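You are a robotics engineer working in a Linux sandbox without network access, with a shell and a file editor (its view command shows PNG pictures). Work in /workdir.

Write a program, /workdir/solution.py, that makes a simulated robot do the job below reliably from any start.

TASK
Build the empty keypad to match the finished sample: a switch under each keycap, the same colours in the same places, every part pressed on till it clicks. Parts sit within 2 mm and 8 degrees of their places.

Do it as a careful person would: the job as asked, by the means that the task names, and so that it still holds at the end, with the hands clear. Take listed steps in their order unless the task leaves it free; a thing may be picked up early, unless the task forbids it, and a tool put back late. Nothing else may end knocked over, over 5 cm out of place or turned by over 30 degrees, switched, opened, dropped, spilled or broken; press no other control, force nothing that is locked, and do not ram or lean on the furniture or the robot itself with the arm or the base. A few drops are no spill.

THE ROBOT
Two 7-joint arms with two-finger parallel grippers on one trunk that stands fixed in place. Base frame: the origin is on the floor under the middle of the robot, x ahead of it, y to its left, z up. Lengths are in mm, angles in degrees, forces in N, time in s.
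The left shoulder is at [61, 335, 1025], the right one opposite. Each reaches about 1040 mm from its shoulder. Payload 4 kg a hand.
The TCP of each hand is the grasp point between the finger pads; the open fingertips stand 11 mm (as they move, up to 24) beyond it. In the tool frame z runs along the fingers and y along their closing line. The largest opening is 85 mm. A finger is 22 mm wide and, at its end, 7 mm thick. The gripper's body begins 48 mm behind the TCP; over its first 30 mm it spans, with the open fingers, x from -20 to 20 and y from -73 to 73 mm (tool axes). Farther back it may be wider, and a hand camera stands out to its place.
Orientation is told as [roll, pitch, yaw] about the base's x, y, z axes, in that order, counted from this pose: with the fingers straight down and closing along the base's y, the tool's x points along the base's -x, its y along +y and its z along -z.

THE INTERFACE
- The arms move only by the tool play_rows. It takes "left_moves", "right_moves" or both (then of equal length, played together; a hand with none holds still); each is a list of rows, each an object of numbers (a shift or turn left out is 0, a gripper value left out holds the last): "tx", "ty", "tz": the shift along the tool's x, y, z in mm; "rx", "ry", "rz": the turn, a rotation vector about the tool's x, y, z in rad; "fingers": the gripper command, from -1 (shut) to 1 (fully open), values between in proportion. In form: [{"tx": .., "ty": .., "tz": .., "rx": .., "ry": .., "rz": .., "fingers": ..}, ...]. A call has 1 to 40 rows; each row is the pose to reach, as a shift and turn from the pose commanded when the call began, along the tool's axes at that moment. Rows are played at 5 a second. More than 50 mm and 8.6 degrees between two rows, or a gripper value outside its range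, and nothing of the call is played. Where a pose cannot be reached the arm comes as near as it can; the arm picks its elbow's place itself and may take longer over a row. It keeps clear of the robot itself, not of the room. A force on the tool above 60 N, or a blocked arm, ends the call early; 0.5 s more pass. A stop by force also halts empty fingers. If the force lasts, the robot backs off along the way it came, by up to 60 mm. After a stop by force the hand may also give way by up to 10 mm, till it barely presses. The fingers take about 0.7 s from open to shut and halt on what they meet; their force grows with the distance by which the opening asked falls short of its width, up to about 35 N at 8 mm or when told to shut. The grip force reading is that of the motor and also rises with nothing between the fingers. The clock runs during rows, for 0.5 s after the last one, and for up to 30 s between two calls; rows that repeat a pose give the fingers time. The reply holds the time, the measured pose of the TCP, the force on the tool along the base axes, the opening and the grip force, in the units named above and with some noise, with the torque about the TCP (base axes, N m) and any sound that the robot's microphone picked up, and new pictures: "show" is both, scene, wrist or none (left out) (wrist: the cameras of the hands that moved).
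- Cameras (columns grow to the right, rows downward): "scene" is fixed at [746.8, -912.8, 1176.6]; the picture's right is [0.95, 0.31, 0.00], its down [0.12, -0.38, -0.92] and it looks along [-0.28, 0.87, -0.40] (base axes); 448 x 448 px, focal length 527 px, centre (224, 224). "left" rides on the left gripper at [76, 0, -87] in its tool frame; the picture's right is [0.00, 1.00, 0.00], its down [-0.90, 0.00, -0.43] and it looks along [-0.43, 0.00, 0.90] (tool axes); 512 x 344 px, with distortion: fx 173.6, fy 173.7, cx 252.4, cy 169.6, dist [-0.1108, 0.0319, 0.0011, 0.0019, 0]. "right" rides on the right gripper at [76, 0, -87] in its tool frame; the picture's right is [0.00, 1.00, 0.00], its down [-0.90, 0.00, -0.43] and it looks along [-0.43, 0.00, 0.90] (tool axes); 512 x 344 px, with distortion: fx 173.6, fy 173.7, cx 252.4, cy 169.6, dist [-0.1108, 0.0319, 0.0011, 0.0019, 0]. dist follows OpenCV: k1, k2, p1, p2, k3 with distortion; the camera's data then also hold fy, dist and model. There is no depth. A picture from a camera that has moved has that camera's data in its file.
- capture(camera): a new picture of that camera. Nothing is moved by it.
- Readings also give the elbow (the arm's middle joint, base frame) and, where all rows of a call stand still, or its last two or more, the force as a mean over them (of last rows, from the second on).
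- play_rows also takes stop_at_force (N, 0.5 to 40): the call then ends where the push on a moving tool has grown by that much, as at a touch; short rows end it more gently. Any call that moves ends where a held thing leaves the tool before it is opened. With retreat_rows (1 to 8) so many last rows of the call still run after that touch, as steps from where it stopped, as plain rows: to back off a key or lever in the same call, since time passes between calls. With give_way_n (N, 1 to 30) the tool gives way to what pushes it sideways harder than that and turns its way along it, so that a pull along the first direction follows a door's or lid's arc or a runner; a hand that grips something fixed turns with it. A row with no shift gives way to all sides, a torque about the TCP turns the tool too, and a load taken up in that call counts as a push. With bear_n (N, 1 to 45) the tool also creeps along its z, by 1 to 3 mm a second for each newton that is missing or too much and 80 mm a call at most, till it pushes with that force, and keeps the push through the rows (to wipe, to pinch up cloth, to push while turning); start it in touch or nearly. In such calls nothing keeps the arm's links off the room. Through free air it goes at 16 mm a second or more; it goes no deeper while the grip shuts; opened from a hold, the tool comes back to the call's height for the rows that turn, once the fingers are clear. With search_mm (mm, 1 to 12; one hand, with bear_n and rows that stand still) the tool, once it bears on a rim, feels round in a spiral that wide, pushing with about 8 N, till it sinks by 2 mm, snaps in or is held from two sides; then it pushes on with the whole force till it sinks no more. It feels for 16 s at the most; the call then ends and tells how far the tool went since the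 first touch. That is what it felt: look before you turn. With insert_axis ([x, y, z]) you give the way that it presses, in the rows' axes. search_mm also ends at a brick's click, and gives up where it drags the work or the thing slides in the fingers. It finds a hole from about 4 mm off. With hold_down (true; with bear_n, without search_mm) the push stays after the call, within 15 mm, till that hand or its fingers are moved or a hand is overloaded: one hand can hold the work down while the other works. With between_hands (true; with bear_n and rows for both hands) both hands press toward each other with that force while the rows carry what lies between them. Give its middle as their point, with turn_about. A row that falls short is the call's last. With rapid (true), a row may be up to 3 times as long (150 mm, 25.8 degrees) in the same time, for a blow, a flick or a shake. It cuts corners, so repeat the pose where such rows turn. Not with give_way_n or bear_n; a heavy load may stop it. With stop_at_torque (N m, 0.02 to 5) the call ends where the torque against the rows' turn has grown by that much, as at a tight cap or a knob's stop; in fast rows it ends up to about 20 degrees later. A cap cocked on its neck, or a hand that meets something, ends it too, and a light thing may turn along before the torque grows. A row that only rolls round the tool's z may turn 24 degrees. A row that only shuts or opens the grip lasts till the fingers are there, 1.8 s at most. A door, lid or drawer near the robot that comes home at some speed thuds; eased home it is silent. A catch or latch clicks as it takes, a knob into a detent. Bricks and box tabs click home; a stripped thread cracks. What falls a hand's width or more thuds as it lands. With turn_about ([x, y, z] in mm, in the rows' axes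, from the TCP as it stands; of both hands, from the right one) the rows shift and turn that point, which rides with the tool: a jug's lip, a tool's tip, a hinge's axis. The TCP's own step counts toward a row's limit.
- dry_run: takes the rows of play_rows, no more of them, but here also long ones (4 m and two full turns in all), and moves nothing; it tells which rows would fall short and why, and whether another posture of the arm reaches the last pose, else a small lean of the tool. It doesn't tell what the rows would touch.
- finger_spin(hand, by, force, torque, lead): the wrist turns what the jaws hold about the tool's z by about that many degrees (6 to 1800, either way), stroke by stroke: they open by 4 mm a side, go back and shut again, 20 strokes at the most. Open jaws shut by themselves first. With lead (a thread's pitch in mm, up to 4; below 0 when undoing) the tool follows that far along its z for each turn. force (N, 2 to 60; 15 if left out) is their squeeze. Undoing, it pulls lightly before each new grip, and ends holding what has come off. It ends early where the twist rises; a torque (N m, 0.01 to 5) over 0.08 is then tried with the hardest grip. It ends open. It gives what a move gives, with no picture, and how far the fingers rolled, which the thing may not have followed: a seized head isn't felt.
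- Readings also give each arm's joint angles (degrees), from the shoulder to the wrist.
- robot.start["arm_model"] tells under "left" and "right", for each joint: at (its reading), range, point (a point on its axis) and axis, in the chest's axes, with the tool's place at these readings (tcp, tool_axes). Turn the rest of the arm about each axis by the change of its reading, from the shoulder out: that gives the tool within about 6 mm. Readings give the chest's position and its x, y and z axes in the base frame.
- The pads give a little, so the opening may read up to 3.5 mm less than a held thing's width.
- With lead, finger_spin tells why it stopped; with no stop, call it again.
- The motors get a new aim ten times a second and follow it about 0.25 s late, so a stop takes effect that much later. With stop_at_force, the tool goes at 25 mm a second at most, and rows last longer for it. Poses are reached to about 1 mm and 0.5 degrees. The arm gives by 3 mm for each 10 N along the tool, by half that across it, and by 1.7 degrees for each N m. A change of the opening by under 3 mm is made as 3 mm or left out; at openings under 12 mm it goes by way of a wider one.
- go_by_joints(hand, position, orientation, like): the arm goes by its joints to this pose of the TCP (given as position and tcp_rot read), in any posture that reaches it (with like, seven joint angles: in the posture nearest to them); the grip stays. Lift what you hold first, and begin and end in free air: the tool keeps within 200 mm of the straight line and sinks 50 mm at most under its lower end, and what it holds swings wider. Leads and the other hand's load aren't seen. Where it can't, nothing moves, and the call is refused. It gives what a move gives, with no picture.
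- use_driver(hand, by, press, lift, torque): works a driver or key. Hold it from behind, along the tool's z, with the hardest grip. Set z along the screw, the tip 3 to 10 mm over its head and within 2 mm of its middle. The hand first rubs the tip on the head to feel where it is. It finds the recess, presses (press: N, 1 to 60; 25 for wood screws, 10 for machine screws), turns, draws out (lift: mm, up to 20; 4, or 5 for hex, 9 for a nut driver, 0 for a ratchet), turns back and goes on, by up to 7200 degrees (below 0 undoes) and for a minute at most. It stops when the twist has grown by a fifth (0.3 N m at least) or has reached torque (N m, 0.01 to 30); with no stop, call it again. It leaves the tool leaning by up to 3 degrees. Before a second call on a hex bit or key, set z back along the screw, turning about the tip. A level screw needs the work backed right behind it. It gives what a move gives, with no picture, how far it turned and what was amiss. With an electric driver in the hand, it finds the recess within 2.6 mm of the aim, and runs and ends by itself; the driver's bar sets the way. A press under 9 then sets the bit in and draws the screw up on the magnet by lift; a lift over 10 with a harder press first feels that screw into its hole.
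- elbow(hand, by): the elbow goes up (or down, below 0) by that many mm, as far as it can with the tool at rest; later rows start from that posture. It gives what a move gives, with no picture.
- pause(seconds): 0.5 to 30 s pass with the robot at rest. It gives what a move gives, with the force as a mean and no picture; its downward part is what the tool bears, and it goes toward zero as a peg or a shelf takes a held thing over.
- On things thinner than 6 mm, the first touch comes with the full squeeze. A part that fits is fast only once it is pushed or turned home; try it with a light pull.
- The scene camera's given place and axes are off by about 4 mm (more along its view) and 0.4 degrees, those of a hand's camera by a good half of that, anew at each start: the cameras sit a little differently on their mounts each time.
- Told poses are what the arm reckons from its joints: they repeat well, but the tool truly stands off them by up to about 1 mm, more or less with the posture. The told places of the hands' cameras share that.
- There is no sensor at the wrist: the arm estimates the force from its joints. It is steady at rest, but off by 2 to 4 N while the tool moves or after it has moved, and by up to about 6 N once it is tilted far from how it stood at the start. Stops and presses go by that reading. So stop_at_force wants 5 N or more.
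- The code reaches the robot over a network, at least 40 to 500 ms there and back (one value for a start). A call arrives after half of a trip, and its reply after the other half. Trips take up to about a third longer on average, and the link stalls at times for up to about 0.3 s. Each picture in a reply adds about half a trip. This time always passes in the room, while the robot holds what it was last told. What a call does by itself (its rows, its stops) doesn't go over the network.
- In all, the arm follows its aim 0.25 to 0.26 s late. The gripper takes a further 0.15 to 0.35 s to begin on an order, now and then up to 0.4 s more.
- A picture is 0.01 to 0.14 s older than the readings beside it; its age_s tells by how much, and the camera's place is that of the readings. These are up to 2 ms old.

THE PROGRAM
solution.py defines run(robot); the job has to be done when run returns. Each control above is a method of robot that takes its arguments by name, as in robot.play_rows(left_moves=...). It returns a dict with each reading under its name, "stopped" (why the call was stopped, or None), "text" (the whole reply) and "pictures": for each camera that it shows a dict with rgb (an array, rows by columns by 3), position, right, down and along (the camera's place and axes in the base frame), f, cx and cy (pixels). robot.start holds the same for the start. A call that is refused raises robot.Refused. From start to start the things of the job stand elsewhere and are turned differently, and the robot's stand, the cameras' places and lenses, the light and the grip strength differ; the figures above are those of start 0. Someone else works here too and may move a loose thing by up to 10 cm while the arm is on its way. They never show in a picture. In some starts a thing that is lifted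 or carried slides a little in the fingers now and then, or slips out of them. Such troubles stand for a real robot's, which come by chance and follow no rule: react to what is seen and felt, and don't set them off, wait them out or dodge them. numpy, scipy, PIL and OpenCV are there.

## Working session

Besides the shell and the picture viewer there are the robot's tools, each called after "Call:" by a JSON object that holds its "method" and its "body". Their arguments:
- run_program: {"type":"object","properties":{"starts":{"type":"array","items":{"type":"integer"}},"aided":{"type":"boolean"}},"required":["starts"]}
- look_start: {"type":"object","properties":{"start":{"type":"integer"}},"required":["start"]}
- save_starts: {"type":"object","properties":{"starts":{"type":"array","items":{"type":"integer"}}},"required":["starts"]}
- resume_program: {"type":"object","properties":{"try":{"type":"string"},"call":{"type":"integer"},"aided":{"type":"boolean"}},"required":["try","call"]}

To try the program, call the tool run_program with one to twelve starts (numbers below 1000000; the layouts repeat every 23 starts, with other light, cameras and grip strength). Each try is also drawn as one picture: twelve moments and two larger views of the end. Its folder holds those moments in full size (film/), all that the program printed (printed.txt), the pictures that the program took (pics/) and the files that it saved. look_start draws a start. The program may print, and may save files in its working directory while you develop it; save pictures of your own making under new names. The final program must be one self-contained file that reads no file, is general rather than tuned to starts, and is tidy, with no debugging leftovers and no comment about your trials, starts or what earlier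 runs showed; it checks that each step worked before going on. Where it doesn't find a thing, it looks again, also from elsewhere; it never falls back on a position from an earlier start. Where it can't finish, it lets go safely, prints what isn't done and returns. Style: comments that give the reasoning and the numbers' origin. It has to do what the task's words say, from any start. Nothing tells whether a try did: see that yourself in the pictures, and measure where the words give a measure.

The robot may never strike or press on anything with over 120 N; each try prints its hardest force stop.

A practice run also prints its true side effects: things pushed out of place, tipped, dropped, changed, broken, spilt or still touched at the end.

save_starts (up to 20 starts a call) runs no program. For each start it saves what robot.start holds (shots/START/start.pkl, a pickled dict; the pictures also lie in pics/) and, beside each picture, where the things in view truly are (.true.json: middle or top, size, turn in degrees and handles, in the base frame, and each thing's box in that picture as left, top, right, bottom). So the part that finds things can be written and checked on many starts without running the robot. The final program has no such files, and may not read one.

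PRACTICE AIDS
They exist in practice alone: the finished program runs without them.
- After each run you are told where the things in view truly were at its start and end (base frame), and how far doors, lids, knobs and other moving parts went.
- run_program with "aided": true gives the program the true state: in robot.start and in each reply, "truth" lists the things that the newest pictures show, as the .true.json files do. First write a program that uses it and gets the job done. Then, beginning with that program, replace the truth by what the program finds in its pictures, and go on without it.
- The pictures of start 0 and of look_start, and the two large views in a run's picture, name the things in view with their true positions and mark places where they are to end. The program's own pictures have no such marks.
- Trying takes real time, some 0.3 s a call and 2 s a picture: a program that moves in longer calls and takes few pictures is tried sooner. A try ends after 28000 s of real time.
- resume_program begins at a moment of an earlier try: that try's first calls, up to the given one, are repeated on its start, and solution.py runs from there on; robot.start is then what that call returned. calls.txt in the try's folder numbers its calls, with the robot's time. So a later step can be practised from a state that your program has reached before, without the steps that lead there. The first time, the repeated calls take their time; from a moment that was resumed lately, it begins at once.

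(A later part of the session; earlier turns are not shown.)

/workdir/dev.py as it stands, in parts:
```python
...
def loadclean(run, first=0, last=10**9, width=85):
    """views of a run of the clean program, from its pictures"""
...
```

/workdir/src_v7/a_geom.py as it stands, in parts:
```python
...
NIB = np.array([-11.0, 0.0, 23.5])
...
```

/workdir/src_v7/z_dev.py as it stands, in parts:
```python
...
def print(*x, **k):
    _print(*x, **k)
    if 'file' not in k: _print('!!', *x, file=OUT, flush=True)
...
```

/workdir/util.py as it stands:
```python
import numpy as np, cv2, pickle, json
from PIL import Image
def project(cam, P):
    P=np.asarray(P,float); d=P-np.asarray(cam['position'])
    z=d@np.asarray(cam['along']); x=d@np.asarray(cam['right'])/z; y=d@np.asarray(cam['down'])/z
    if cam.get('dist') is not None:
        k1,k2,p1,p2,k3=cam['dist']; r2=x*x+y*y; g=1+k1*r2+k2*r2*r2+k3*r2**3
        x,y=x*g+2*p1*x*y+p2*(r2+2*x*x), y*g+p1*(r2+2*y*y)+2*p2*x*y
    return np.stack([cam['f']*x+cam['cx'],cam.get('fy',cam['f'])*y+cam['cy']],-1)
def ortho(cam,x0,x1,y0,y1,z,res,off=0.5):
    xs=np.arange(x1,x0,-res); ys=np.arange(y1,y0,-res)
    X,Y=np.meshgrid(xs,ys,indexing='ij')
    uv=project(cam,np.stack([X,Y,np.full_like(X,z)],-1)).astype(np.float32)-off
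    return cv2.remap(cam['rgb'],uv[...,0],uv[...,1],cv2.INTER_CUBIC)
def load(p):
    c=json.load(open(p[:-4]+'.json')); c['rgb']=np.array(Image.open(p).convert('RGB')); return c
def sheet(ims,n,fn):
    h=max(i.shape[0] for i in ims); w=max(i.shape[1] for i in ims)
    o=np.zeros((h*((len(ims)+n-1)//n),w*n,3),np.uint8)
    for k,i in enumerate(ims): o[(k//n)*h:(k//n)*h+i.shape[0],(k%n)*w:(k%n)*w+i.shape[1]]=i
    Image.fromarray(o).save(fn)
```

```bash
cd /workdir; sed -n 1,92p src/d_job.py; echo ......; sed -n 190,420p src/d_job.py
```

```text
# ---------------------------------------------------------------------------- the job

# With the fingers straight down the keypad is out of reach. At this lean it isn't, the fingers
# pass on both sides of a row of keys, and the camera looks straight down on the nib.
LEAN = 45
LEANS = (60, 45, 30, 15, 0, -15, -30)           # beyond these the body or the camera nears the bench
ROUNDS, PATIENCE = 40, 5    # looks at the bench: in all, and in a row with empty hands
GRASPS = 90                 # in all: five for each part

# Per kind, in mm: its width as the fingers read it and the nib's height over its foot; over the plate:
# the foot's height on first touch when the aim is off, the height under which it has entered,
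# and the height of the face that is pressed.
WIDTH = {"switch": 15.4, "cap": 17.6, "knob": 20.8}
GRIP = {"switch": 6.5, "cap": 2.2, "knob": 5.0}
RIM = {"switch": 0.0, "cap": 10.5, "knob": 15.0}
ENTERED = {"switch": -3.2, "cap": 8.9, "knob": 8.0}
FACE = {"switch": 7.0, "cap": 18.0, "knob": 19.0}

# Width and height over the plate of what stands at a place, for keeping the fingers clear of it.
BULK = {"switch": (15, 10.5), "cap": (16, 18), "knob": (20, 19), "shaft": (6, 15)}

# Offsets of the aim for one try after another; the lead-ins catch a part from about 1 mm off.
NUDGES = [(0, 0), (0, 0), (0.8, 0), (-0.8, 0), (0, 0.8), (0, -0.8),
          (1.3, 1.3), (-1.3, -1.3), (1.3, -1.3), (-1.3, 1.3)]


def nib_for(part, azimuth, lean):
    """Where the nib goes to grip a part; the more upright the fingers, the farther behind its middle.

    With the fingers leaning back, the pads' other corner is the lowest. A tipped part is gripped so
    that it reaches as low as the pads once it is turned: let fall from 5 mm, it topples again."""
    height = (2.5 if part.tilt else GRIP[part.kind]) + 22 * np.sin(np.radians(max(0, -lean)))
    behind = 5.5 if part.tilt else 11 * (1 - min(lean, LEAN) / LEAN)
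    return part.foot + height * UP - behind * heading(azimuth)


def righting(part, azimuth, lean):
    """For a part gripped like this: the lean that brings it nearest to upright, and the tilt then left."""
    upright = lean + (part.tilt if abs(wrap(azimuth - part.yaw)) < 90 else -part.tilt)
    return min(((other, wrap(upright - other)) for other in LEANS), key=lambda way: abs(way[1]))


def gripper_points(width):
    """Points all over the gripper, from the nib, in the tool frame."""
    blocks = gripper_blocks(width)
    for count in (3, 6, 10):                    # fill in between the corners along y, x and z
        share = np.linspace(0, 1, count)[:, None, None, None]
        blocks = np.concatenate(blocks[:, ::2] + share * (blocks[:, 1::2] - blocks[:, ::2]))
    return blocks[:, 0] - NIB


def square(width):
    return np.array([[-width, -width], [width, width]]) / 2


class Held:
    """A part in the fingers, as it was gripped."""

    def __init__(self, arm, part):
        self.arm, self.part = arm, part
        self.hang = arm.nib[2] - part.foot[2]   # from the nib down to the foot
        self.middle = arm.axes.T @ (part.foot + MIDDLE[part.kind] * UP - arm.nib)
        self.righted = righting(part, arm.azimuth, arm.lean)


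class Job:
    def __init__(self, robot):
        self.robot = robot
        self.arms = [Arm(robot, "left"), Arm(robot, "right")]
        self.sample = self.pad = None           # the keypads' poses
        self.wanted = None                      # the tint at each place of the sample
        self.first = None                       # the first look: tour, views, keypads' poses, parts' outlines
        self.room = None                        # see room_map
        self.parts = []
        self.built = [None] * len(PLACES)       # the last part that clicked in at each place
        self.held = None
        self.unseated = None                    # (part, place): let go of there, but not clicked in
        self.grasps = 0
        self.failed = []                        # grips: (hand, foot, azimuth, lean)
        self.misses = [0] * len(PLACES)
        self.refused = []                       # (place, foot): the part put back here wouldn't click there

    def needed(self, kind):
        """The places that still lack a part of this kind."""
        places = range(len(KEYS), len(PLACES)) if kind == "knob" else range(len(KEYS))
        return [k for k in places if self.built[k] not in (kind, "cap")]

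    def missing(self):
        return [f"the {kind} at place {k + 1}" for kind in SOLIDS for k in self.needed(kind)]

......
    # ------------------------------------------------------------------------ planning

    def keypad_boxes(self):
        """The keypads and all that stands on them, as boxes: (corners, pose, height of the top)."""
        boxes = [(PLATE, self.pad, PLATE_Z), (CARD, self.sample, TABLE + 7), (PLATE, self.sample, SAMPLE_Z + 1)]
        on_keypad = self.built[:len(KEYS)] + [kind or "shaft" for kind in self.built[len(KEYS):]]
        for pose, z, kinds in ((self.pad, PLATE_Z, on_keypad), (self.sample, SAMPLE_Z + 1, FINISHED)):
            boxes += [(square(BULK[kind][0]), np.r_[site[:2], pose[2]], z + BULK[kind][1])
                      for kind, site in zip(kinds, on_pad(pose, PLACES)) if kind]
        return boxes

    def clearance(self, nib, azimuth, lean, width, part):
        """The gripper's least distance from the keypads and the parts other than this one."""
        points = nib + gripper_points(width) @ leaning(azimuth, lean).T
        boxes = [(square(20), np.r_[other.foot[:2], other.yaw], TABLE + 18)
                 for other in self.parts if np.linalg.norm(other.foot - part.foot) > 8] + self.keypad_boxes()
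        low = points[points[:, 2] < max(nib[2], SAMPLE_TOP) + 12]
        gap = min((np.maximum(beyond(box, pose, low[:, :2]), low[:, 2] - top).min()
                   for box, pose, top in boxes if beyond(box, pose, nib[:2]) < 80), default=80)
        # Other people's things stand at the back of the bench, so the hand keeps to the front.
        return gap, max(0, points[:, 0].max() - self.pad[0] - 80)

    def handling(self, part, arm, nib, azimuth, lean):
        """The cost of having the fingers round a part in this way, and their opening."""
        if not (arm.reaches(nib, azimuth, lean) and arm.reaches(np.r_[nib[:2], TRAVEL_Z], azimuth, lean)):
            return np.inf, 0
        failures = sum(hand == arm.hand and np.linalg.norm(at - part.foot) < 15
                       and abs(turned - azimuth) + abs(leant - lean) < 10 for hand, at, turned, leant in self.failed)
        cost, options = 60 * failures + abs(azimuth + 50 * arm.side) / 10, []
        for opening, narrow in ((WIDTH[part.kind] + 12, 0), (WIDTH[part.kind] + 6, 3)):
            gap, intrusion = self.clearance(nib, azimuth, lean, opening, part)
            options.append((cost + narrow + 100 * max(0, 2.5 - gap) + 2 * max(0, 8 - gap) + 10 * intrusion, opening))
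            if gap > 2.5:
                break
        return min(options)

    def grips(self, part, arms, leans):
        """Ways to pick a part up, the best first: (cost, arm, azimuth, lean, opening)."""
        ways = []
        step = 180 if part.tilt % 180 else 15 if part.kind == "knob" else 90       # from face to face
        for azimuth in wrap(part.yaw + np.arange(0, 360, step)):
            for lean in leans:
                # A tipped part falls upright from 30 degrees; one on its head needs two turns.
                unturned = abs(righting(part, azimuth, lean)[1]) - 90 * (part.tilt > 120)
                awkward = abs(lean - LEAN) / 10 + max(0, unturned) / 5 + max(0, unturned - 30) * 2
                for arm in arms:
                    cost, opening = self.handling(part, arm, nib_for(part, azimuth, lean), azimuth, lean)
                    if cost < np.inf:
                        ways.append((cost + awkward, arm, azimuth, lean, opening))
        return sorted(ways, key=lambda way: way[0])

    def approach(self, arm, place):
        """The hand comes along the rows: its azimuth less the keypad's yaw; None if it doesn't reach."""
        site = on_pad(self.pad, PLACES[place])
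        return next((quarter for quarter in (-90 * arm.side, 90 * arm.side)
                     if all(arm.reaches(site + z * UP, wrap(self.pad[2] + quarter), LEAN) for z in (0, 45))), None)

    def able(self, place):
        """The arms that can work at a place."""
        return [arm for arm in self.arms if self.approach(arm, place) is not None]

    def free_spots(self, near, room):
        """Bare places on the bench, no farther back than the keypad; the nearest first."""
        grid = MAP_GRID[::8, ::8][self.room[::8, ::8] > room - 10]
        free = (grid[:, 0] < self.pad[0] + 40) & (np.abs(grid[:, 1]) < 330)
        free &= (beyond(PLATE, self.pad, grid) > room - 10) & (beyond(CARD, self.sample, grid) > room - 10)
        for part in self.parts:
            free &= np.linalg.norm(grid - part.foot[:2], axis=1) > room
        return [np.r_[spot, TABLE] for spot in sorted(grid[free], key=lambda spot: np.linalg.norm(spot - near[:2]))]

    def pairs(self, kind):
        """Which loose part of this kind may go to which place now."""
        return [(part, place) for part in self.parts if part.kind == kind for place in part.places
                if self.built[place] == ("switch" if kind == "cap" else None)]

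    def next_step(self):
        """Fit one part, or bring one within reach. Knobs go on before the caps hide the switches,
        which are the best landmarks."""
        pairs = next(filter(None, map(self.pairs, ("switch", "knob", "cap"))), None)
        if pairs is None:
            raise Setback("the parts still needed are not to be seen")
        ways = {part: [] if part.tilt else self.grips(part, self.arms, [LEAN]) for part in dict(pairs)}
        able = {place: self.able(place) for part, place in pairs}
        # Places that only one arm reaches get the first choice of parts; changing arms takes time.
        direct = [(way[0] + 30 * way[1].resting + 50 * len(able[place]) + part.misfit * 50 + place, part, place, way)
                  for part, place in pairs for way in ways[part] if way[1] in able[place] and way[0] < 50]
        if direct:
            part, place, way = min(direct, key=lambda choice: choice[0])[1:]
            self.pick(part, way)
            self.install(place)
            return
        relays = [(way[0], part, place, way) for part, place in pairs if able[place]
                  for way in self.grips(part, self.arms, LEANS)[:1]]
        cost, part, place, way = min(relays, key=lambda choice: choice[0], default=(np.inf, *pairs[0], None))
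        if cost > 200 and able[place]:          # it can't be gripped squarely without risk
            self.retrieve(part.foot, cost - 100)
        if way is None:
            raise Setback("the parts or places left are out of reach")
        self.pick(part, way)
        self.put_down(able[place])
        if part.tilt:
            raise Setback(f"a tipped {part.kind} has been turned, and may have fallen either way")

    # ------------------------------------------------------------------------ handling

    def pick(self, part, way):
        """Look at the part from close by and lift it."""
        arm, azimuth, lean, opening = way[1:]
        self.use(arm)
        self.failed.append((arm.hand, part.foot, azimuth, lean))       # struck off again when it works
        arm.travel(nib_for(part, azimuth, lean), azimuth, lean, width=45)
        seen = fit_part([arm.look()], part.kind, part.tilt, part.foot)
        # Glare and the other hand's camera make one cap's tint differ by up to 0.4.
        if (seen is None or seen.misfit > max(part.misfit + 0.15, 0.38)
                or (part.kind == "cap" and tint_gap(seen.tint, part.tint) > 0.6)):
            raise Setback(f"a {part.kind} is no longer where it was")
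        if part.tilt % 180 or part.kind != "knob":
            swing = wrap(seen.yaw - part.yaw, 180 if part.tilt % 180 else 90)
            part.yaw, azimuth = part.yaw + swing, azimuth + swing
        part.foot = seen.foot
        self.grasp(part, arm, azimuth, opening, tolerance=1.3)
        self.parts.remove(part)
        self.failed.pop()
        arm.rise()

    def grasp(self, part, arm, azimuth, opening, tolerance):
        nib = nib_for(part, azimuth, arm.lean)
        arm.move(nib + 22 * UP, azimuth, width=opening, step=15)
        arm.move(nib, step=5, stop_at_force=8)
        arm.fingers(0)
        if abs(arm.width - WIDTH[part.kind]) > tolerance:
            raise Setback(f"the fingers shut to {arm.width:.1f} mm on a {part.kind}")
        self.held = Held(arm, part)
        self.grasps += 1

    def retrieve(self, middle, most=700):
        """Lift a stray part into the open. It is gripped like the largest part, a knob,
        as low as the fingers can shut without touching a keypad."""
        lifts = np.r_[middle[:2], max(TABLE - 2, middle[2] - 18)] + np.outer(range(0, 20, 2), UP)
        aside = [foot + offset for foot in lifts for offset in ring(14, 0, 6)]      # its place may be 7 mm out
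        for foot in [*lifts, *aside]:
            stray = Part("knob", foot)
            for cost, arm, azimuth, lean, opening in self.grips(stray, self.arms, LEANS[:4]):
                nib = nib_for(stray, azimuth, lean)
                if cost < most and all(self.clearance(nib, azimuth, lean, width, stray)[0] > 0.7
                                       for width in (opening, 16, 2)):
                    self.use(arm)
                    self.failed.append((arm.hand, stray.foot, azimuth, lean))
                    arm.travel(nib, azimuth, lean, width=opening, z=max(TRAVEL_Z, nib[2] + 25))
                    self.grasp(stray, arm, azimuth, opening, tolerance=12)
                    arm.move(arm.nib + 15 * UP, step=5)
                    self.put_down(self.arms)
                    raise Setback("a stray part has been put in the open")

    def check_grip(self):
        if self.held.arm.width < 8:             # no part is thinner than 11 mm
            raise Setback(f"the {self.held.part.kind} slipped")

    def landing(self, takers):
        """Where the held part goes down, if possible so that it can be taken again: it then, nib, azimuth, opening."""
        arm, part = self.held.arm, self.held.part
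        lean, left = self.held.righted
        tilt = min(TILTS[part.kind], key=lambda tilt: abs(tilt - abs(left)))
        safe = []
        for spot in self.free_spots((arm.nib + np.r_[self.pad[0] - 120, self.pad[1], TABLE]) / 2, 45):
            for azimuth in arm.side * np.array([-60, -90, -30, 0, 30, 60, 90]):
                landed = Part(part.kind, spot, azimuth + 180 * (left < 0), tilt, part.tint, places=part.places)
                nib = spot + MIDDLE[part.kind] * UP - leaning(azimuth, lean) @ self.held.middle
                cost, opening = self.handling(landed, arm, nib, azimuth, lean)
                if cost < 20:
                    safe.append((landed, nib, azimuth, opening))
                    onward = self.grips(landed, *((self.arms, LEANS) if tilt else (takers, [LEAN])))
                    if onward and onward[0][0] < 25:
                        return safe[-1]
        if not safe:
            raise Setback("there is no room to put a part down")
        return safe[0]

    def put_down(self, takers):
        """Put the held part on a bare spot, as upright as the hand can turn it, for one of these arms."""
        arm, lean = self.held.arm, self.held.righted[0]
        landed, nib, azimuth, opening = self.landing(takers)
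        self.failed.append((arm.hand, landed.foot, azimuth, lean))
        arm.travel(nib, azimuth, lean)
        arm.move([*nib[:2], TABLE + 24], step=15)
        arm.touch_down(28)
        self.check_grip()
        arm.fingers(opening)
        self.held = None
        self.failed.pop()
        self.parts.append(landed)
        arm.rise()

    def sight_held(self, site, azimuth):
        """From the nib to the held part's foot, seen against bare wood with the hand turned as it will fit it."""
        arm, part = self.held.arm, self.held.part
        for spot in self.free_spots(site, 36):
            if arm.reaches(np.r_[spot[:2], TRAVEL_Z], azimuth, LEAN):
                arm.travel(spot, azimuth, LEAN)
                view = arm.look()
                self.check_grip()
                return fit_held(view, part.kind, arm.nib - self.held.hang * UP, turn(azimuth))[0] - arm.nib
        raise Setback("there is no bare spot to look at a held part")

    def sight_place(self, arm, place, azimuth):
        """Where a place is now: the keypad is loose. The picture is taken from just behind it,
        so that it shares the errors of the camera and the arm with that of the held part."""
        site = on_pad(self.pad, PLACES[place])
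        for behind in (26, 60):
            arm.travel(site - behind * heading(azimuth), azimuth, LEAN)
            pose, agreed, others = locate_pad(arm.look(), self.pad, self.built, near=site)
            if len(agreed) >= 2 and len(others) <= len(agreed) / 3:
                self.pad = pose
                return on_pad(pose, PLACES[place])
        raise Setback("the keypad is not where it was")

    def install(self, place):
        arm, part, hang = self.held.arm, self.held.part, self.held.hang
        kind, clicks, quarter = part.kind, arm.clicks, self.approach(arm, place)
        to_foot = self.sight_held(on_pad(self.pad, PLACES[place]), wrap(self.pad[2] + quarter))
        site = self.sight_place(arm, place, arm.azimuth)
        over = site + [*NUDGES[self.misses[place] % len(NUDGES)], RIM[kind] + 4] - to_foot
        arm.move([*over[:2], arm.nib[2]], wrap(self.pad[2] + quarter))
        arm.move(over, step=10)
        arm.settle(over)
        arm.touch_down(RIM[kind] - SEAT[kind] + 12)
        self.check_grip()

        def foot():
            return arm.nib[2] - hang - PLATE_Z
```

```bash
cd /workdir; head -5 runs/037_start85/calls.txt | cut -c1-220; echo ...; awk '{print}' runs/037_start85/calls.txt | grep -n -i "stop\|thud\|heard" | cut -c1-200 | head -20; ls runs/037_start85/pics | grep png | sort -n | tr '\n' ' ' | cut -c1-3500
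```

```text
1 6.2 s go_by_joints
2 12.5 s go_by_joints
3 12.7 s dry_run
4 14.9 s play_rows
5 16.0 s play_rows
...
000_left.png 000_right.png 000_scene.png 007_left.png 011_left.png 014_left.png 018_left.png 021_left.png 025_left.png 032_right.png 036_right.png 039_right.png 043_right.png 046_right.png 050_right.png 054_right.png 058_right.png 062_right.png 070_left.png 074_left.png 078_left.png 082_left.png 090_left.png 094_left.png 097_left.png 100_left.png 104_left.png 107_left.png 115_right.png 118_right.png 121_right.png 125_right.png 128_right.png 131_right.png 136_right.png 144_right.png 147_right.png 163_right.png 170_right.png 174_right.png 190_right.png 198_right.png 201_right.png 228_right.png 235_right.png 239_right.png 252_right.png 259_right.png 262_right.png 282_right.png 290_right.png 293_right.png 310_right.png 317_right.png 321_right.png 342_left.png 349_left.png 352_left.png 370_left.png 378_left.png 381_left.png 400_left.png 408_left.png 411_left.png 414_left.png 432_left.png 439_left.png 442_left.png 445_left.png 471_left.png 478_left.png 481_left.png 499_left.png 506_left.png 509_left.png 526_left.png 534_left.png 537_left.png 540_left.png 544_left.png 547_left.png 550_left.png 556_right.png 559_right.png 562_right.png 565_right.png 568_right.png 572_right.png 578_left.png 581_left.png 584_left.png 587_left.png 590_left.png 593_left.png 599_right.png 603_right.png 606_right.png 609_right.png 612_right.png 615_right.png 618_right.png 625_right.png 628_right.png 653_right.png 660_right.png 663_right.png 680_right.png 687_right.png 690_right.png 707_right.png 714_right.png 717_right.png 734_right.png 741_right.png 745_right.png 759_right.png 770_left.png 773_left.png 776_left.png 779_left.png 782_left.png 785_left.png 792_right.png 795_right.png 798_right.png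 801_right.png 804_right.png 807_right.png 813_left.png 816_left.png 819_left.png 822_left.png 825_left.png 828_left.png 835_right.png 838_right.png 841_right.png 844_right.png 847_right.png 850_right.png 856_left.png 868_left.png 871_left.png 875_left.png 878_left.png 881_left.png 884_left.png 890_right.png 893_right.png 896_right.png 899_right.png 902_right.png 905_right.png 911_left.png 914_left.png 917_left.png 920_left.png 923_left.png 927_left.png 933_right.png 936_right.png 939_right.png 942_right.png 945_right.png 948_right.png 951_right.png 958_right.png 961_right.png 976_left.png 979_left.png 982_left.png 985_left.png 988_left.png 991_left.png 997_right.png 1000_right.png 1003_right.png 1006_right.png 1009_right.png 1012_right.png 1018_left.png 1021_left.png 1025_left.png 1028_left.png 1031_left.png 1034_left.png 1040_right.png 1043_right.png 1046_right.png 1049_right.png 1052_right.png 1055_right.png 1061_left.png 1064_left.png 1067_left.png 1070_left.png 1073_left.png 1076_left.png 1082_right.png 1085_right.png 1089_right.png 1092_right.png 1095_right.png 1098_right.png 1104_left.png 1107_left.png 1110_left.png 1113_left.png 1116_left.png 1119_left.png 1125_right.png 1128_right.png 1131_right.png 1134_right.png 1137_right.png 1140_right.png 1146_left.png 1150_left.png 1153_left.png 1156_left.png 1159_left.png 1162_left.png 1168_right.png 1171_right.png 1174_right.png 1177_right.png 1180_right.png 1183_right.png 1189_left.png 1192_left.png 1195_left.png 1198_left.png 1201_left.png 1204_left.png 1210_right.png 1213_right.png 1217_right.png 1220_right.png 1223_right.png 1226_right.png 1232_left.png 1235_left.png 1238_left.png 1241_left.png 1244_left.png 1247_left.png 1253_right.png 1256_right.png 1259_right.png 1262_right.png 1265_right.png 1268_right.png 1274_left.pn
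```

```bash
cd /workdir; sed -n 420,560p src/d_job.py
```

```text
        for force in (5, 8, 8, 11, 14):         # a light push and a wiggle ease it down the lead-in
            if foot() > SEAT[kind] + 2.3 - (kind == "cap") and arm.clicks == clicks:
                arm.bear(force, wiggle=1.5)
        entered = foot() < ENTERED[kind]
        for force in (14, 20, 26):
            if entered and foot() > SEAT[kind] - 1.5 and arm.clicks == clicks:     # lower: it slides in the grip
                arm.bear(force)
        arm.unload()
        if not entered and arm.clicks == clicks:
            # It missed, or has shifted in the fingers; a new grip sets both right.
            self.misses[place] += 1
            self.put_down([arm])
            return
        arm.fingers(WIDTH[kind] + 7)
        self.held, self.unseated = None, (part, place)
        if arm.clicks == clicks:
            self.press_home(arm, site + FACE[kind] * UP)
        if arm.clicks > clicks:
            self.built[place], self.unseated = kind, None
        arm.move([*arm.nib[:2], TRAVEL_Z], width=WIDTH[kind] + 7, step=15)
        if self.unseated:
            raise Setback(f"a {kind} went on but would not click")

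    def press_home(self, arm, face):
        """Press from above: the grip passes on only 15 to 25 N, and a click may take 45."""
        clicks = arm.clicks
        arm.move([*arm.nib[:2], face[2] + 12], step=8)
        arm.fingers(7)                          # the fingertips straddle a switch's stem
        arm.move(face + 8 * UP)
        arm.touch_down(14)
        for force in (18, 28, 36, 44, 51, 51):
            if arm.clicks == clicks:
                arm.bear(force)
        arm.unload()

    def take_off(self, part, place):
        """Put a part that wouldn't click back on the bench: it may be the wrong one."""
        for arm in self.able(place)[:1]:
            self.use(arm)
            arm.fingers(WIDTH[part.kind] + 7)
            part.yaw = wrap(self.pad[2] + self.approach(arm, place))
            part.foot = self.sight_place(arm, place, part.yaw) + (SEAT[part.kind] + 1) * UP
            self.unseated = None
            self.grasp(part, arm, part.yaw, WIDTH[part.kind] + 7, tolerance=1.3)
            arm.move(arm.nib + 15 * UP, step=5)
            self.put_down([arm])
            self.refused.append((place, self.parts[-1].foot))
            raise Setback(f"a {part.kind} has been taken off again")

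    def recover(self):
        """After a setback: nothing in the hands, and both clear of the bench."""
        if self.held:
            self.held.arm.fingers(0)
            if self.held.arm.width > 2:
                self.put_down(self.arms)
        self.held = None
        for arm in self.arms:
            if arm.nib[2] < TRAVEL_Z - 3 and arm.width > 5:
                arm.fingers(arm.width + 4)
            arm.rise()

    def build(self, tour):
        self.recover()
        self.survey(tour)
        if self.unseated:
            self.take_off(*self.unseated)
        if len(self.parts) < len(self.missing()) and tour > self.first[0]:
            middle = self.seek_stray()
            if middle is not None:
                self.retrieve(middle)
        while self.missing() and self.grasps < GRASPS:
            self.next_step()

    def withdraw(self):
        self.recover()
        for arm in self.arms:
            arm.rest()


def worked(robot, action, *arguments):
    try:
        action(*arguments)
    except (Setback, robot.Refused) as setback:
        print("Setback:", setback)
        return False
    return True


def run(robot):
    job = Job(robot)
    worked(robot, job.withdraw)
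    idle = 0
    for tour in range(ROUNDS):
        if job.missing() and idle < PATIENCE:
            grasps = job.grasps
            worked(robot, job.build, tour)
            idle = 0 if job.held or job.grasps > grasps else idle + 1
    any(worked(robot, job.withdraw) for attempt in range(4))
    print("Not done: " + ", ".join(job.missing()) if job.missing() else "Done: every part clicked into its place.")
```

```bash
cd /workdir; export OMP_NUM_THREADS=1; sed -n 756,800p runs/037_start85/calls.txt | tr '\n' ';'; echo; cat > t22.py <<'EOF'
import cv2, numpy as np
P='runs/037_start85/pics/'
ims=[]
for n in ('759_right','770_left','773_left','776_left','792_right','795_right','798_right','856_left','868_left'):
    m=cv2.imread(P+n+'.png'); cv2.putText(m,n,(5,22),0,0.7,(0,0,255),2); ims.append(m)
cv2.imwrite('v/s85.png',np.vstack([np.hstack(ims[j:j+3]) for j in (0,3,6)]))
EOF
python3 t22.py; sed -n 852,872p runs/037_start85/calls.txt | tr '\n' ';'
```

```text
756 1173.5 s dry_run;757 1175.6 s play_rows;758 1176.8 s play_rows;759 1177.1 s dry_run;760 1179.2 s play_rows;761 1180.3 s play_rows;762 1180.7 s dry_run;763 1182.8 s play_rows;764 1183.9 s play_rows;765 1184.2 s dry_run;766 1186.5 s play_rows;767 1187.5 s play_rows;768 1187.9 s dry_run;769 1190.1 s play_rows;770 1191.2 s play_rows;771 1191.5 s dry_run;772 1193.5 s play_rows;773 1194.7 s play_rows;774 1195.0 s dry_run;775 1197.9 s play_rows;776 1198.9 s go_by_joints;777 1199.1 s dry_run;778 1201.2 s play_rows;779 1202.3 s play_rows;780 1202.6 s dry_run;781 1204.8 s play_rows;782 1205.8 s play_rows;783 1206.2 s dry_run;784 1208.3 s play_rows;785 1209.3 s play_rows;786 1209.8 s dry_run;787 1211.9 s play_rows;788 1213.0 s play_rows;789 1213.3 s dry_run;790 1215.4 s play_rows;791 1216.5 s play_rows;792 1216.8 s dry_run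;793 1218.9 s play_rows;794 1220.0 s play_rows;795 1225.3 s dry_run;796 1228.4 s play_rows;797 1229.4 s go_by_joints;798 1229.6 s dry_run;799 1233.8 s play_rows;800 1234.9 s play_rows;
852 1312.3 s dry_run;853 1314.4 s play_rows;854 1315.5 s play_rows;855 1315.8 s dry_run;856 1317.9 s play_rows;857 1319.0 s play_rows;858 1319.3 s dry_run;859 1321.4 s play_rows;860 1322.5 s play_rows;861 1322.8 s dry_run;862 1324.9 s play_rows;863 1326.0 s play_rows;864 1326.3 s dry_run;865 1328.4 s play_rows;866 1329.6 s play_rows;867 1329.9 s dry_run;868 1332.0 s play_rows;869 1333.1 s play_rows;870 1333.4 s dry_run;871 1336.3 s play_rows;872 1337.3 s go_by_joints;
```

```bash
cd /workdir; export OMP_NUM_THREADS=1; cat > t22.py <<'EOF'
from dev import *
V=loadclean('037_start85',first=700,last=900)
for v in V: print(v.n,v.hand,(v.tool_at+v.tool_axes@NIB).round(),end=' | ')
EOF
python3 t22.py; echo; cat runs/037_start85/pics/770_left.json; awk '$2>1060 && $2<1140' runs/037_start85/calls.txt | tr '\n' ';'
```

```text
707 right [718. -66. 812.] | 714 right [672. 148. 811.] | 717 right [718.  40. 813.] | 734 right [629. -65. 812.] | 741 right [695. -69. 812.] | 745 right [718. -10. 812.] | 759 right [706. 167. 812.] | 770 left [509. 401. 835.] | 773 left [508. 230. 836.] | 776 left [507.  61. 835.] | 779 left [664.  61. 835.] | 782 left [662. 231. 836.] | 785 left [664. 401. 835.] | 792 right [ 509. -399.  836.] | 795 right [ 509. -230.  836.] | 798 right [509. -59. 835.] | 801 right [664. -59. 835.] | 804 right [ 665. -229.  836.] | 807 right [ 665. -399.  834.] | 813 left [510. 400. 836.] | 816 left [508. 231. 836.] | 819 left [508.  61. 835.] | 822 left [664.  60. 835.] | 825 left [664. 231. 836.] | 828 left [663. 401. 835.] | 835 right [ 510. -399.  835.] | 838 right [ 510. -229.  837.]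 | 841 right [509. -59. 835.] | 844 right [664. -59. 835.] | 847 right [ 665. -229.  835.] | 850 right [ 664. -399.  836.] | 856 left [670. 124. 813.] | 868 left [485. 457. 851.] | 871 left [484. 286. 851.] | 875 left [484. 116. 850.] | 878 left [639. 116. 850.] | 881 left [639. 286. 850.] | 884 left [639. 455. 849.] | 890 right [ 484. -454.  850.] | 893 right [ 484. -284.  850.] | 896 right [ 484. -114.  851.] | 899 right [ 640. -115.  851.] | 
{"position": [564.8, 399.7, 964.1], "right": [0.0025, -1.0, -0.0049], "down": [-0.9832, -0.0033, 0.1823], "along": [-0.1823, 0.0044, -0.9832], "f": 173.6, "cx": 252.4, "cy": 169.6, "fy": 173.7, "dist": [-0.1108, 0.0319, 0.0011, 0.0019, 0], "model": "radial", "age_s": 0.018}675 1060.6 s play_rows;676 1061.9 s play_rows;677 1063.2 s play_rows;678 1064.7 s play_rows;679 1064.9 s dry_run;680 1067.0 s play_rows;681 1068.1 s play_rows;682 1069.8 s play_rows;683 1071.7 s play_rows;684 1073.0 s play_rows;685 1074.7 s play_rows;686 1074.9 s dry_run;687 1076.4 s play_rows;688 1077.5 s play_rows;689 1077.9 s dry_run;690 1079.4 s play_rows;691 1080.5 s play_rows;692 1081.7 s play_rows;693 1083.2 s play_rows;694 1084.5 s play_rows;695 1085.8 s play_rows;696 1087.1 s play_rows;697 1089.3 s play_rows;698 1090.6 s play_rows;699 1091.9 s play_rows;700 1093.2 s play_rows;701 1094.5 s play_rows;702 1096.0 s play_rows;703 1096.2 s dry_run;704 1098.7 s play_rows;705 1099.8 s play_rows;706 1101.4 s play_rows;707 1103.3 s play_rows;708 1104.8 s play_rows;709 1106.6 s play_rows;710 1107.5 s play_rows;711 1107.7 s dry_run;712 1113.7 s play_rows;713 1115.0 s go_by_joints;714 1115.2 s dry_run;715 1117.3 s play_rows;716 1118.4 s play_rows;717 1118.7 s dry_run;718 1120.8 s play_rows;719 1121.9 s play_rows;720 1122.2 s dry_run;721 1124.3 s play_rows;722 1125.4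 s play_rows;723 1125.7 s dry_run;724 1127.8 s play_rows;725 1128.9 s play_rows;726 1129.2 s dry_run;727 1131.3 s play_rows;728 1132.4 s play_rows;729 1132.7 s dry_run;730 1134.8 s play_rows;731 1136.0 s play_rows;732 1136.2 s dry_run;733 1139.2 s play_rows;
```

```bash
cd /workdir; export OMP_NUM_THREADS=1; cat > t22.py <<'EOF'
from dev import *
V=loadclean('037_start85',first=505,last=630)
for v in V: print(v.n,v.hand,(v.tool_at+v.tool_axes@NIB).round(),end=' | ')
EOF
python3 t22.py
```

```text
506 left [624.  65. 811.] | 509 left [678.  94. 812.] | 526 left [ 537. -211.  811.] | 534 left [523. 355. 825.] | 537 left [523. 186. 825.] | 540 left [523.  15. 825.] | 544 left [679.  17. 826.] | 547 left [678. 186. 825.] | 550 left [679. 355. 825.] | 556 right [ 524. -354.  825.] | 559 right [ 524. -184.  825.] | 562 right [523. -14. 825.] | 565 right [680. -14. 826.] | 568 right [ 679. -184.  824.] | 572 right [ 680. -354.  826.] | 578 left [508. 401. 835.] | 581 left [508. 231. 835.] | 584 left [508.  61. 836.] | 587 left [664.  62. 836.] | 590 left [663. 230. 834.] | 593 left [663. 401. 835.] | 599 right [ 509. -400.  836.] | 603 right [ 509. -229.  835.] | 606 right [510. -60. 836.] | 609 right [664. -60. 835.] | 612 right [ 664. -229.  835.] | 615 right [ 666. -400.  835.] | 618 right [ 605. -262.  812.] | 625 right [673. 147. 810.] | 628 right [719.  66. 812.] | 
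```

```bash
cd /workdir; cat > t22.py <<'EOF'
import cv2, numpy as np
P='runs/037_start85/pics/'
ims=[]
for n in ('526_left','534_left','537_left','540_left','559_right','562_right'):
    m=cv2.imread(P+n+'.png'); cv2.putText(m,n,(5,22),0,0.7,(0,0,255),2); ims.append(m)
cv2.imwrite('v/s85.png',np.vstack([np.hstack(ims[j:j+3]) for j in (0,3)]))
EOF
python3 t22.py
```

```text
(no output)
```

View /workdir/v/s85.png

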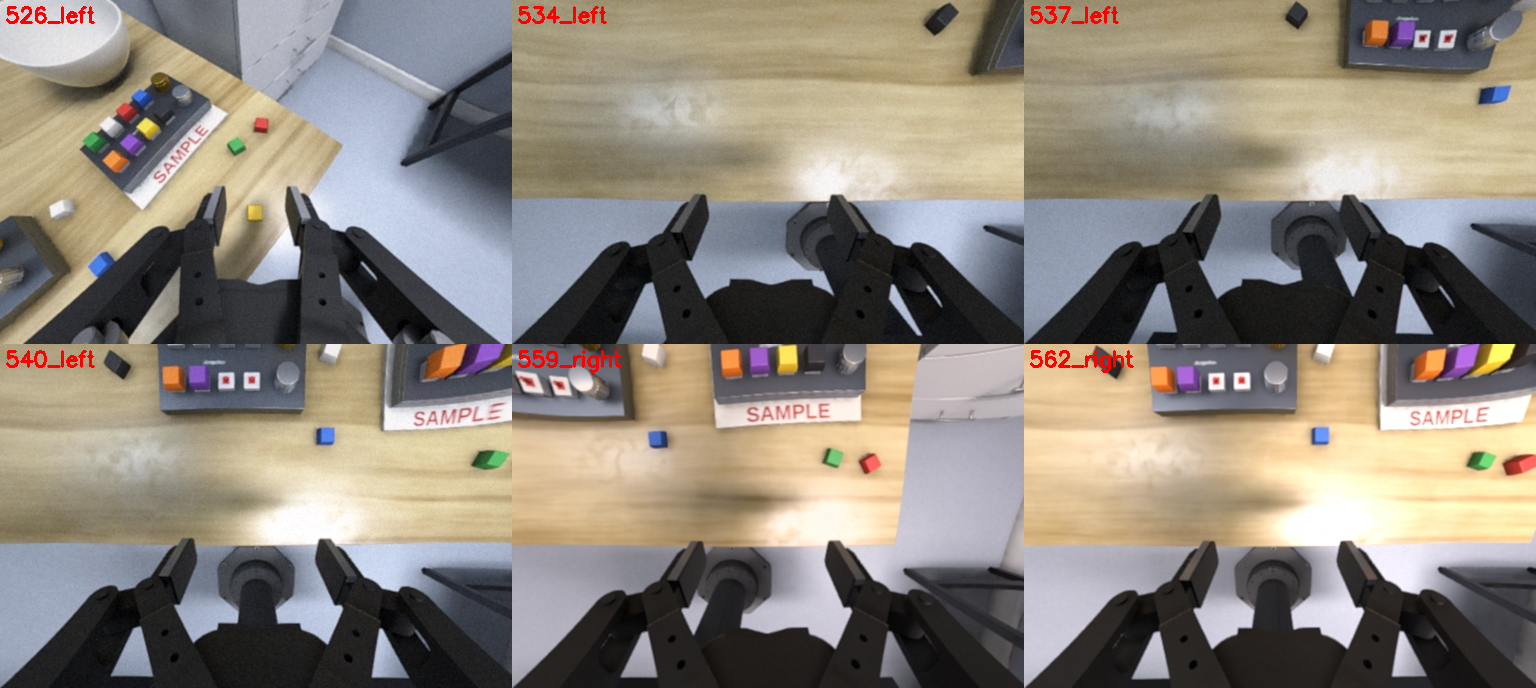

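Call:
{"method": "run_program", "body": {"starts": [88,89,90,92,93,94]}}

```text
start 88: the program ran to its end; ended at 1114 s after 628 calls; force stops 0; side effects: none; picture: runs/038_start88/film.png
truly, at the start (base frame, mm): key switch middle [688.0, 52.0, 758.0], turned -23.0 degrees; key switch middle [606.0, -45.0, 758.0], turned -40.0 degrees; key switch middle [736.0, 63.0, 758.0], turned 148.0 degrees; key switch middle [641.0, 213.0, 758.0], turned 173.0 degrees; key switch middle [720.0, 206.0, 758.0], turned 87.0 degrees; key switch middle [586.0, 117.0, 758.0], turned 8.0 degrees; key switch middle [761.0, 304.0, 758.0], turned 141.0 degrees; key switch middle [684.0, 238.0, 758.0], turned -131.0 degrees; green keycap middle [624.0, -184.0, 756.0], turned -61.0 degrees; white keycap middle [649.0, -126.0, 756.0], turned -6.0 degrees; red keycap middle [585.0, -295.0, 756.0], turned -177.0 degrees; blue keycap middle [583.0, -347.0, 756.0], turned -24.0 degrees; orange keycap middle [654.0, -390.0, 756.0], turned -21.0 degrees; purple keycap middle [666.0, -294.0, 756.0], turned 168.0 degrees; yellow keycap middle [609.0, -387.0, 756.0], turned -92.0 degrees; black keycap middle [782.0, -165.0, 756.0], turned -9.0 degrees
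truly, at the end (base frame, mm): key switch middle [725.0, -58.0, 771.0], turned 179.0 degrees; key switch middle [724.0, -83.0, 771.0], turned 89.0 degrees; green keycap middle [767.0, -9.0, 780.0], turned -1.0 degrees; white keycap middle [767.0, -34.0, 780.0], turned -1.0 degrees; red keycap middle [767.0, -59.0, 780.0], turned 179.0 degrees; blue keycap middle [766.0, -84.0, 780.0], turned 0.0 degrees; orange keycap middle [725.0, -8.0, 780.0], turned 90.0 degrees; purple keycap middle [725.0, -33.0, 780.0], turned 179.0 degrees; yellow keycap middle [725.0, -58.0, 780.0], turned -91.0 degrees; black keycap middle [724.0, -83.0, 780.0], turned 89.0 degrees; gold knob middle [766.0, -117.0, 779.0], turned -113.0 degrees; silver knob middle [724.0, -116.0, 779.0], turned -173.0 degrees; sample keypad middle [765.0, -295.0, 771.0], turned -90.0 degrees
Setback: the fingers shut to 0.0 mm on a switch
Done: every part clicked into its place.

start 89: the program ran to its end; ended at 1017 s after 596 calls; force stops 0; side effects: none; picture: runs/038_start89/film.png
truly, at the start (base frame, mm): key switch middle [674.0, 236.0, 758.0], turned 88.0 degrees; key switch middle [589.0, 98.0, 758.0], turned 30.0 degrees; key switch middle [628.0, 356.0, 758.0], turned -155.0 degrees; key switch middle [584.0, 21.0, 758.0], turned 71.0 degrees; key switch middle [636.0, 239.0, 758.0], turned -34.0 degrees; key switch middle [737.0, 171.0, 758.0], turned 156.0 degrees; key switch middle [648.0, 188.0, 758.0], turned -68.0 degrees; key switch middle [587.0, 131.0, 758.0], turned -179.0 degrees; green keycap middle [555.0, -417.0, 756.0], turned 80.0 degrees; white keycap middle [622.0, 51.0, 756.0], turned -166.0 degrees; red keycap middle [625.0, -405.0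, 756.0], turned 130.0 degrees; blue keycap middle [542.0, 28.0, 756.0], turned -166.0 degrees; orange keycap middle [564.0, -132.0, 756.0], turned 98.0 degrees; purple keycap middle [614.0, -157.0, 756.0], turned -149.0 degrees; yellow keycap middle [592.0, -29.0, 756.0], turned -139.0 degrees; black keycap middle [594.0, -302.0, 756.0], turned -31.0 degrees
truly, at the end (base frame, mm): key switch middle [719.0, -74.0, 771.0], turned -179.0 degrees; key switch middle [676.0, -50.0, 771.0], turned 1.0 degrees; key switch middle [677.0, -75.0, 771.0], turned 91.0 degrees; green keycap middle [717.0, 1.0, 780.0], turned 90.0 degrees; white keycap middle [718.0, -24.0, 780.0], turned -179.0 degrees; red keycap middle [718.0, -49.0, 780.0], turned 91.0 degrees; blue keycap middle [719.0, -74.0, 780.0], turned -179.0 degrees; orange keycap middle [675.0, 0.0, 780.0], turned 92.0 degrees; purple keycap middle [676.0, -25.0, 780.0], turned -179.0 degrees; yellow keycap middle [676.0, -50.0, 780.0], turned -179.0 degrees; black keycap middle [677.0, -75.0, 780.0], turned -89.0 degrees; gold knob middle [719.0, -107.0, 779.0], turned 70.0 degrees; silver knob middle [677.0, -108.0, 779.0], turned 65.0 degrees; sample keypad middle [716.0, -283.0, 771.0], turned -77.0 degrees
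Setback: the fingers shut to 0.0 mm on a switch
Done: every part clicked into its place.

start 90: the program ran to its end; ended at 1618 s after 983 calls; force stops 0; side effects: none; picture: runs/038_start90/film.png
truly, at the start (base frame, mm): key switch middle [667.0, 310.0, 758.0], turned 148.0 degrees; key switch middle [618.0, 357.0, 758.0], turned 131.0 degrees; key switch middle [660.0, 373.0, 758.0], turned -150.0 degrees; key switch middle [708.0, 400.0, 758.0], turned -137.0 degrees; key switch middle [774.0, 361.0, 758.0], turned 55.0 degrees; key switch middle [672.0, 480.0, 758.0], turned 151.0 degrees; key switch middle [743.0, 238.0, 758.0], turned 140.0 degrees; key switch middle [637.0, 241.0, 758.0], turned -83.0 degrees; green keycap middle [770.0, -21.0, 756.0], turned -109.0 degrees; white keycap middle [658.0, -232.0, 756.0], turned -165.0 degrees; red keycap middle [587.0, -49.0, 756.0], turned -168.0 degrees; blue keycap middle [634.0, 69.0, 756.0], turned 19.0 degrees; orange keycap middle [609.0, -188.0, 756.0], turned -96.0 degrees; purple keycap middle [624.0, 3.0, 756.0], turned -60.0 degrees; yellow keycap middle [677.0, 4.0, 756.0], turned 42.0 degrees; black keycap middle [692.0, 242.0, 756.0], turned 96.0 degrees
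truly, at the end (base frame, mm): key switch middle [768.0, 144.0, 771.0], turned -2.0 degrees; green keycap middle [768.0, 144.0, 780.0], turned 179.0 degrees; white keycap middle [768.0, 119.0, 780.0], turned -180.0 degrees; red keycap middle [767.0, 94.0, 780.0], turned 180.0 degrees; blue keycap middle [767.0, 69.0, 780.0], turned -1.0 degrees; orange keycap middle [726.0, 145.0, 780.0], turned 179.0 degrees; purple keycap middle [726.0, 120.0, 780.0], turned -90.0 degrees; yellow keycap middle [725.0, 95.0, 780.0], turned -91.0 degrees; black keycap middle [725.0, 70.0, 780.0], turned 89.0 degrees; gold knob middle [766.0, 36.0, 779.0], turned -29.0 degrees; silver knob middle [724.0, 37.0, 779.0], turned 85.0 degrees
Setback: the left hand didn't get to [672.  76. 812.]: stopped in row 5 (left hand): the held thing left the tool; the commanded pose is now the measured one
Setback: a tipped switch has been turned, and may have fallen either way
Setback: the right hand didn't get to [672.  64. 812.]: stopped in row 11 (right hand): the held thing left the tool; the commanded pose is now the measured one
Setback: a stray part has been put in the open
Setback: a tipped switch has been turned, and may have fallen either way
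Setback: the left hand didn't get to [635. 130. 812.]: stopped in row 5 (left hand): the held thing left the tool; the commanded pose is now the measured one
Setback: a tipped switch has been turned, and may have fallen either way
Setback: a tipped switch has been turned, and may have fallen either way
Done: every part clicked into its place.

start 92: the program ran to its end; ended at 925 s after 548 calls; force stops 0; side effects: none; picture: runs/038_start92/film.png
truly, at the start (base frame, mm): key switch middle [663.0, 186.0, 758.0], turned 126.0 degrees; key switch middle [625.0, 62.0, 758.0], turned -24.0 degrees; key switch middle [604.0, 228.0, 758.0], turned -166.0 degrees; key switch middle [567.0, -84.0, 758.0], turned 75.0 degrees; key switch middle [738.0, 256.0, 758.0], turned 34.0 degrees; key switch middle [726.0, 128.0, 758.0], turned -101.0 degrees; key switch middle [679.0, 103.0, 758.0], turned 58.0 degrees; key switch middle [669.0, 241.0, 758.0], turned -128.0 degrees; green keycap middle [534.0, -291.0, 756.0], turned 92.0 degrees; white keycap middle [536.0, -133.0, 756.0], turned -171.0 degrees; red keycap middle [516.0, -86.0, 756.0], turned -87.0 degrees; blue keycap middle [592.0, -124.0, 756.0], turned -180.0 degrees; orange keycap middle [712.0, -430.0, 756.0], turned -83.0 degrees; purple keycap middle [581.0, -234.0, 756.0], turned 27.0 degrees; yellow keycap middle [565.0, 74.0, 756.0], turned -60.0 degrees; black keycap middle [562.0, -359.0, 756.0], turned -24.0 degrees
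truly, at the end (base frame, mm): key switch middle [678.0, -4.0, 771.0], turned 88.0 degrees; key switch middle [719.0, -55.0, 771.0], turned 178.0 degrees; key switch middle [676.0, -79.0, 771.0], turned -1.0 degrees; key switch middle [718.0, -80.0, 771.0], turned 179.0 degrees; green keycap middle [720.0, -5.0, 780.0], turned 89.0 degrees; white keycap middle [720.0, -30.0, 780.0], turned 178.0 degrees; red keycap middle [719.0, -55.0, 780.0], turned -91.0 degrees; blue keycap middle [718.0, -80.0, 780.0], turned 179.0 degrees; orange keycap middle [678.0, -4.0, 780.0], turned -2.0 degrees; purple keycap middle [678.0, -29.0, 780.0], turned -1.0 degrees; yellow keycap middle [677.0, -54.0, 780.0], turned -92.0 degrees; black keycap middle [676.0, -79.0, 780.0], turned -93.0 degrees; gold knob middle [717.0, -113.0, 779.0], turned 99.0 degrees; silver knob middle [675.0, -112.0, 779.0], turned 162.0 degrees; sample keypad middle [679.0, -239.0, 771.0], turned -90.0 degrees
Done: every part clicked into its place.

start 93: the program ran to its end; ended at 1072 s after 669 calls; force stops 0; side effects: none; picture: runs/038_start93/film.png
truly, at the start (base frame, mm): key switch middle [597.0, 156.0, 758.0], turned -122.0 degrees; key switch middle [631.0, 6.0, 758.0], turned 96.0 degrees; key switch middle [631.0, 69.0, 758.0], turned 115.0 degrees; key switch middle [545.0, 87.0, 758.0], turned 85.0 degrees; key switch middle [668.0, 320.0, 758.0], turned 151.0 degrees; key switch middle [704.0, 113.0, 758.0], turned -40.0 degrees; key switch middle [626.0, -62.0, 758.0], turned -30.0 degrees; key switch middle [674.0, 53.0, 758.0], turned -152.0 degrees; green keycap middle [743.0, 77.0, 756.0], turned 88.0 degrees; white keycap middle [633.0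, -173.0, 756.0], turned -48.0 degrees; red keycap middle [578.0, -116.0, 756.0], turned 174.0 degrees; blue keycap middle [535.0, -381.0, 756.0], turned -104.0 degrees; orange keycap middle [611.0, -298.0, 756.0], turned -167.0 degrees; purple keycap middle [653.0, -425.0, 756.0], turned -31.0 degrees; yellow keycap middle [569.0, -285.0, 756.0], turned -29.0 degrees; black keycap middle [531.0, -10.0, 756.0], turned -87.0 degrees
truly, at the end (base frame, mm): key switch middle [676.0, -31.0, 771.0], turned 180.0 degrees; key switch middle [676.0, -81.0, 771.0], turned 0.0 degrees; key switch middle [676.0, -56.0, 771.0], turned 90.0 degrees; key switch middle [718.0, -56.0, 771.0], turned 89.0 degrees; key switch middle [718.0, -81.0, 771.0], turned -90.0 degrees; green keycap middle [719.0, -6.0, 780.0], turned -1.0 degrees; white keycap middle [718.0, -31.0, 780.0], turned -90.0 degrees; red keycap middle [718.0, -56.0, 780.0], turned 89.0 degrees; blue keycap middle [718.0, -81.0, 780.0], turned 180.0 degrees; orange keycap middle [677.0, -6.0, 780.0], turned 180.0 degrees; purple keycap middle [676.0, -31.0, 780.0], turned 0.0 degrees; yellow keycap middle [676.0, -56.0, 780.0], turned -90.0 degrees; black keycap middle [676.0, -81.0, 780.0], turned -90.0 degrees; gold knob middle [718.0, -114.0, 779.0], turned 156.0 degrees; silver knob middle [676.0, -114.0, 779.0], turned -45.0 degrees; sample keypad middle [722.0, -290.0, 771.0], turned -84.0 degrees
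Done: every part clicked into its place.

start 94: the program ran to its end; ended at 852 s after 542 calls; force stops 0; side effects: none; picture: runs/038_start94/film.png
truly, at the start (base frame, mm): key switch middle [737.0, 200.0, 758.0], turned 113.0 degrees; key switch middle [588.0, -67.0, 758.0], turned 1.0 degrees; key switch middle [595.0, 178.0, 758.0], turned -152.0 degrees; key switch middle [630.0, -56.0, 758.0], turned -67.0 degrees; key switch middle [613.0, 47.0, 758.0], turned 90.0 degrees; key switch middle [784.0, 260.0, 758.0], turned -172.0 degrees; key switch middle [740.0, 150.0, 758.0], turned -61.0 degrees; key switch middle [780.0, 77.0, 758.0], turned 33.0 degrees; green keycap middle [592.0, -130.0, 756.0], turned -101.0 degrees; white keycap middle [567.0, -459.0, 756.0], turned 129.0 degrees; red keycap middle [590.0, -300.0, 756.0], turned -171.0 degrees; blue keycap middle [783.0, -270.0, 756.0], turned -34.0 degrees; orange keycap middle [596.0, -255.0, 756.0], turned -167.0 degrees; purple keycap middle [659.0, -117.0, 756.0], turned -38.0 degrees; yellow keycap middle [682.0, 2.0, 756.0], turned -15.0 degrees; black keycap middle [779.0, 16.0, 756.0], turned 0.0 degrees
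truly, at the end (base frame, mm): key switch middle [727.0, -53.0, 771.0], turned 180.0 degrees; key switch middle [727.0, -78.0, 771.0], turned -2.0 degrees; key switch middle [769.0, -129.0, 771.0], turned -90.0 degrees; key switch middle [727.0, -103.0, 771.0], turned 89.0 degrees; key switch middle [727.0, -128.0, 771.0], turned 90.0 degrees; key switch middle [769.0, -104.0, 771.0], turned -1.0 degrees; green keycap middle [769.0, -54.0, 780.0], turned -90.0 degrees; white keycap middle [769.0, -79.0, 780.0], turned 180.0 degrees; red keycap middle [769.0, -104.0, 780.0], turned 180.0 degrees; blue keycap middle [769.0, -129.0, 780.0], turned 90.0 degrees; orange keycap middle [727.0, -53.0, 780.0], turned 180.0 degrees; purple keycap middle [727.0, -78.0, 780.0], turned -1.0 degrees; yellow keycap middle [727.0, -103.0, 780.0], turned 90.0 degrees; black keycap middle [727.0, -128.0, 780.0], turned 89.0 degrees; gold knob middle [768.0, -162.0, 779.0], turned -137.0 degrees; silver knob middle [726.0, -161.0, 779.0], turned 44.0 degrees
Done: every part clicked into its place.
```

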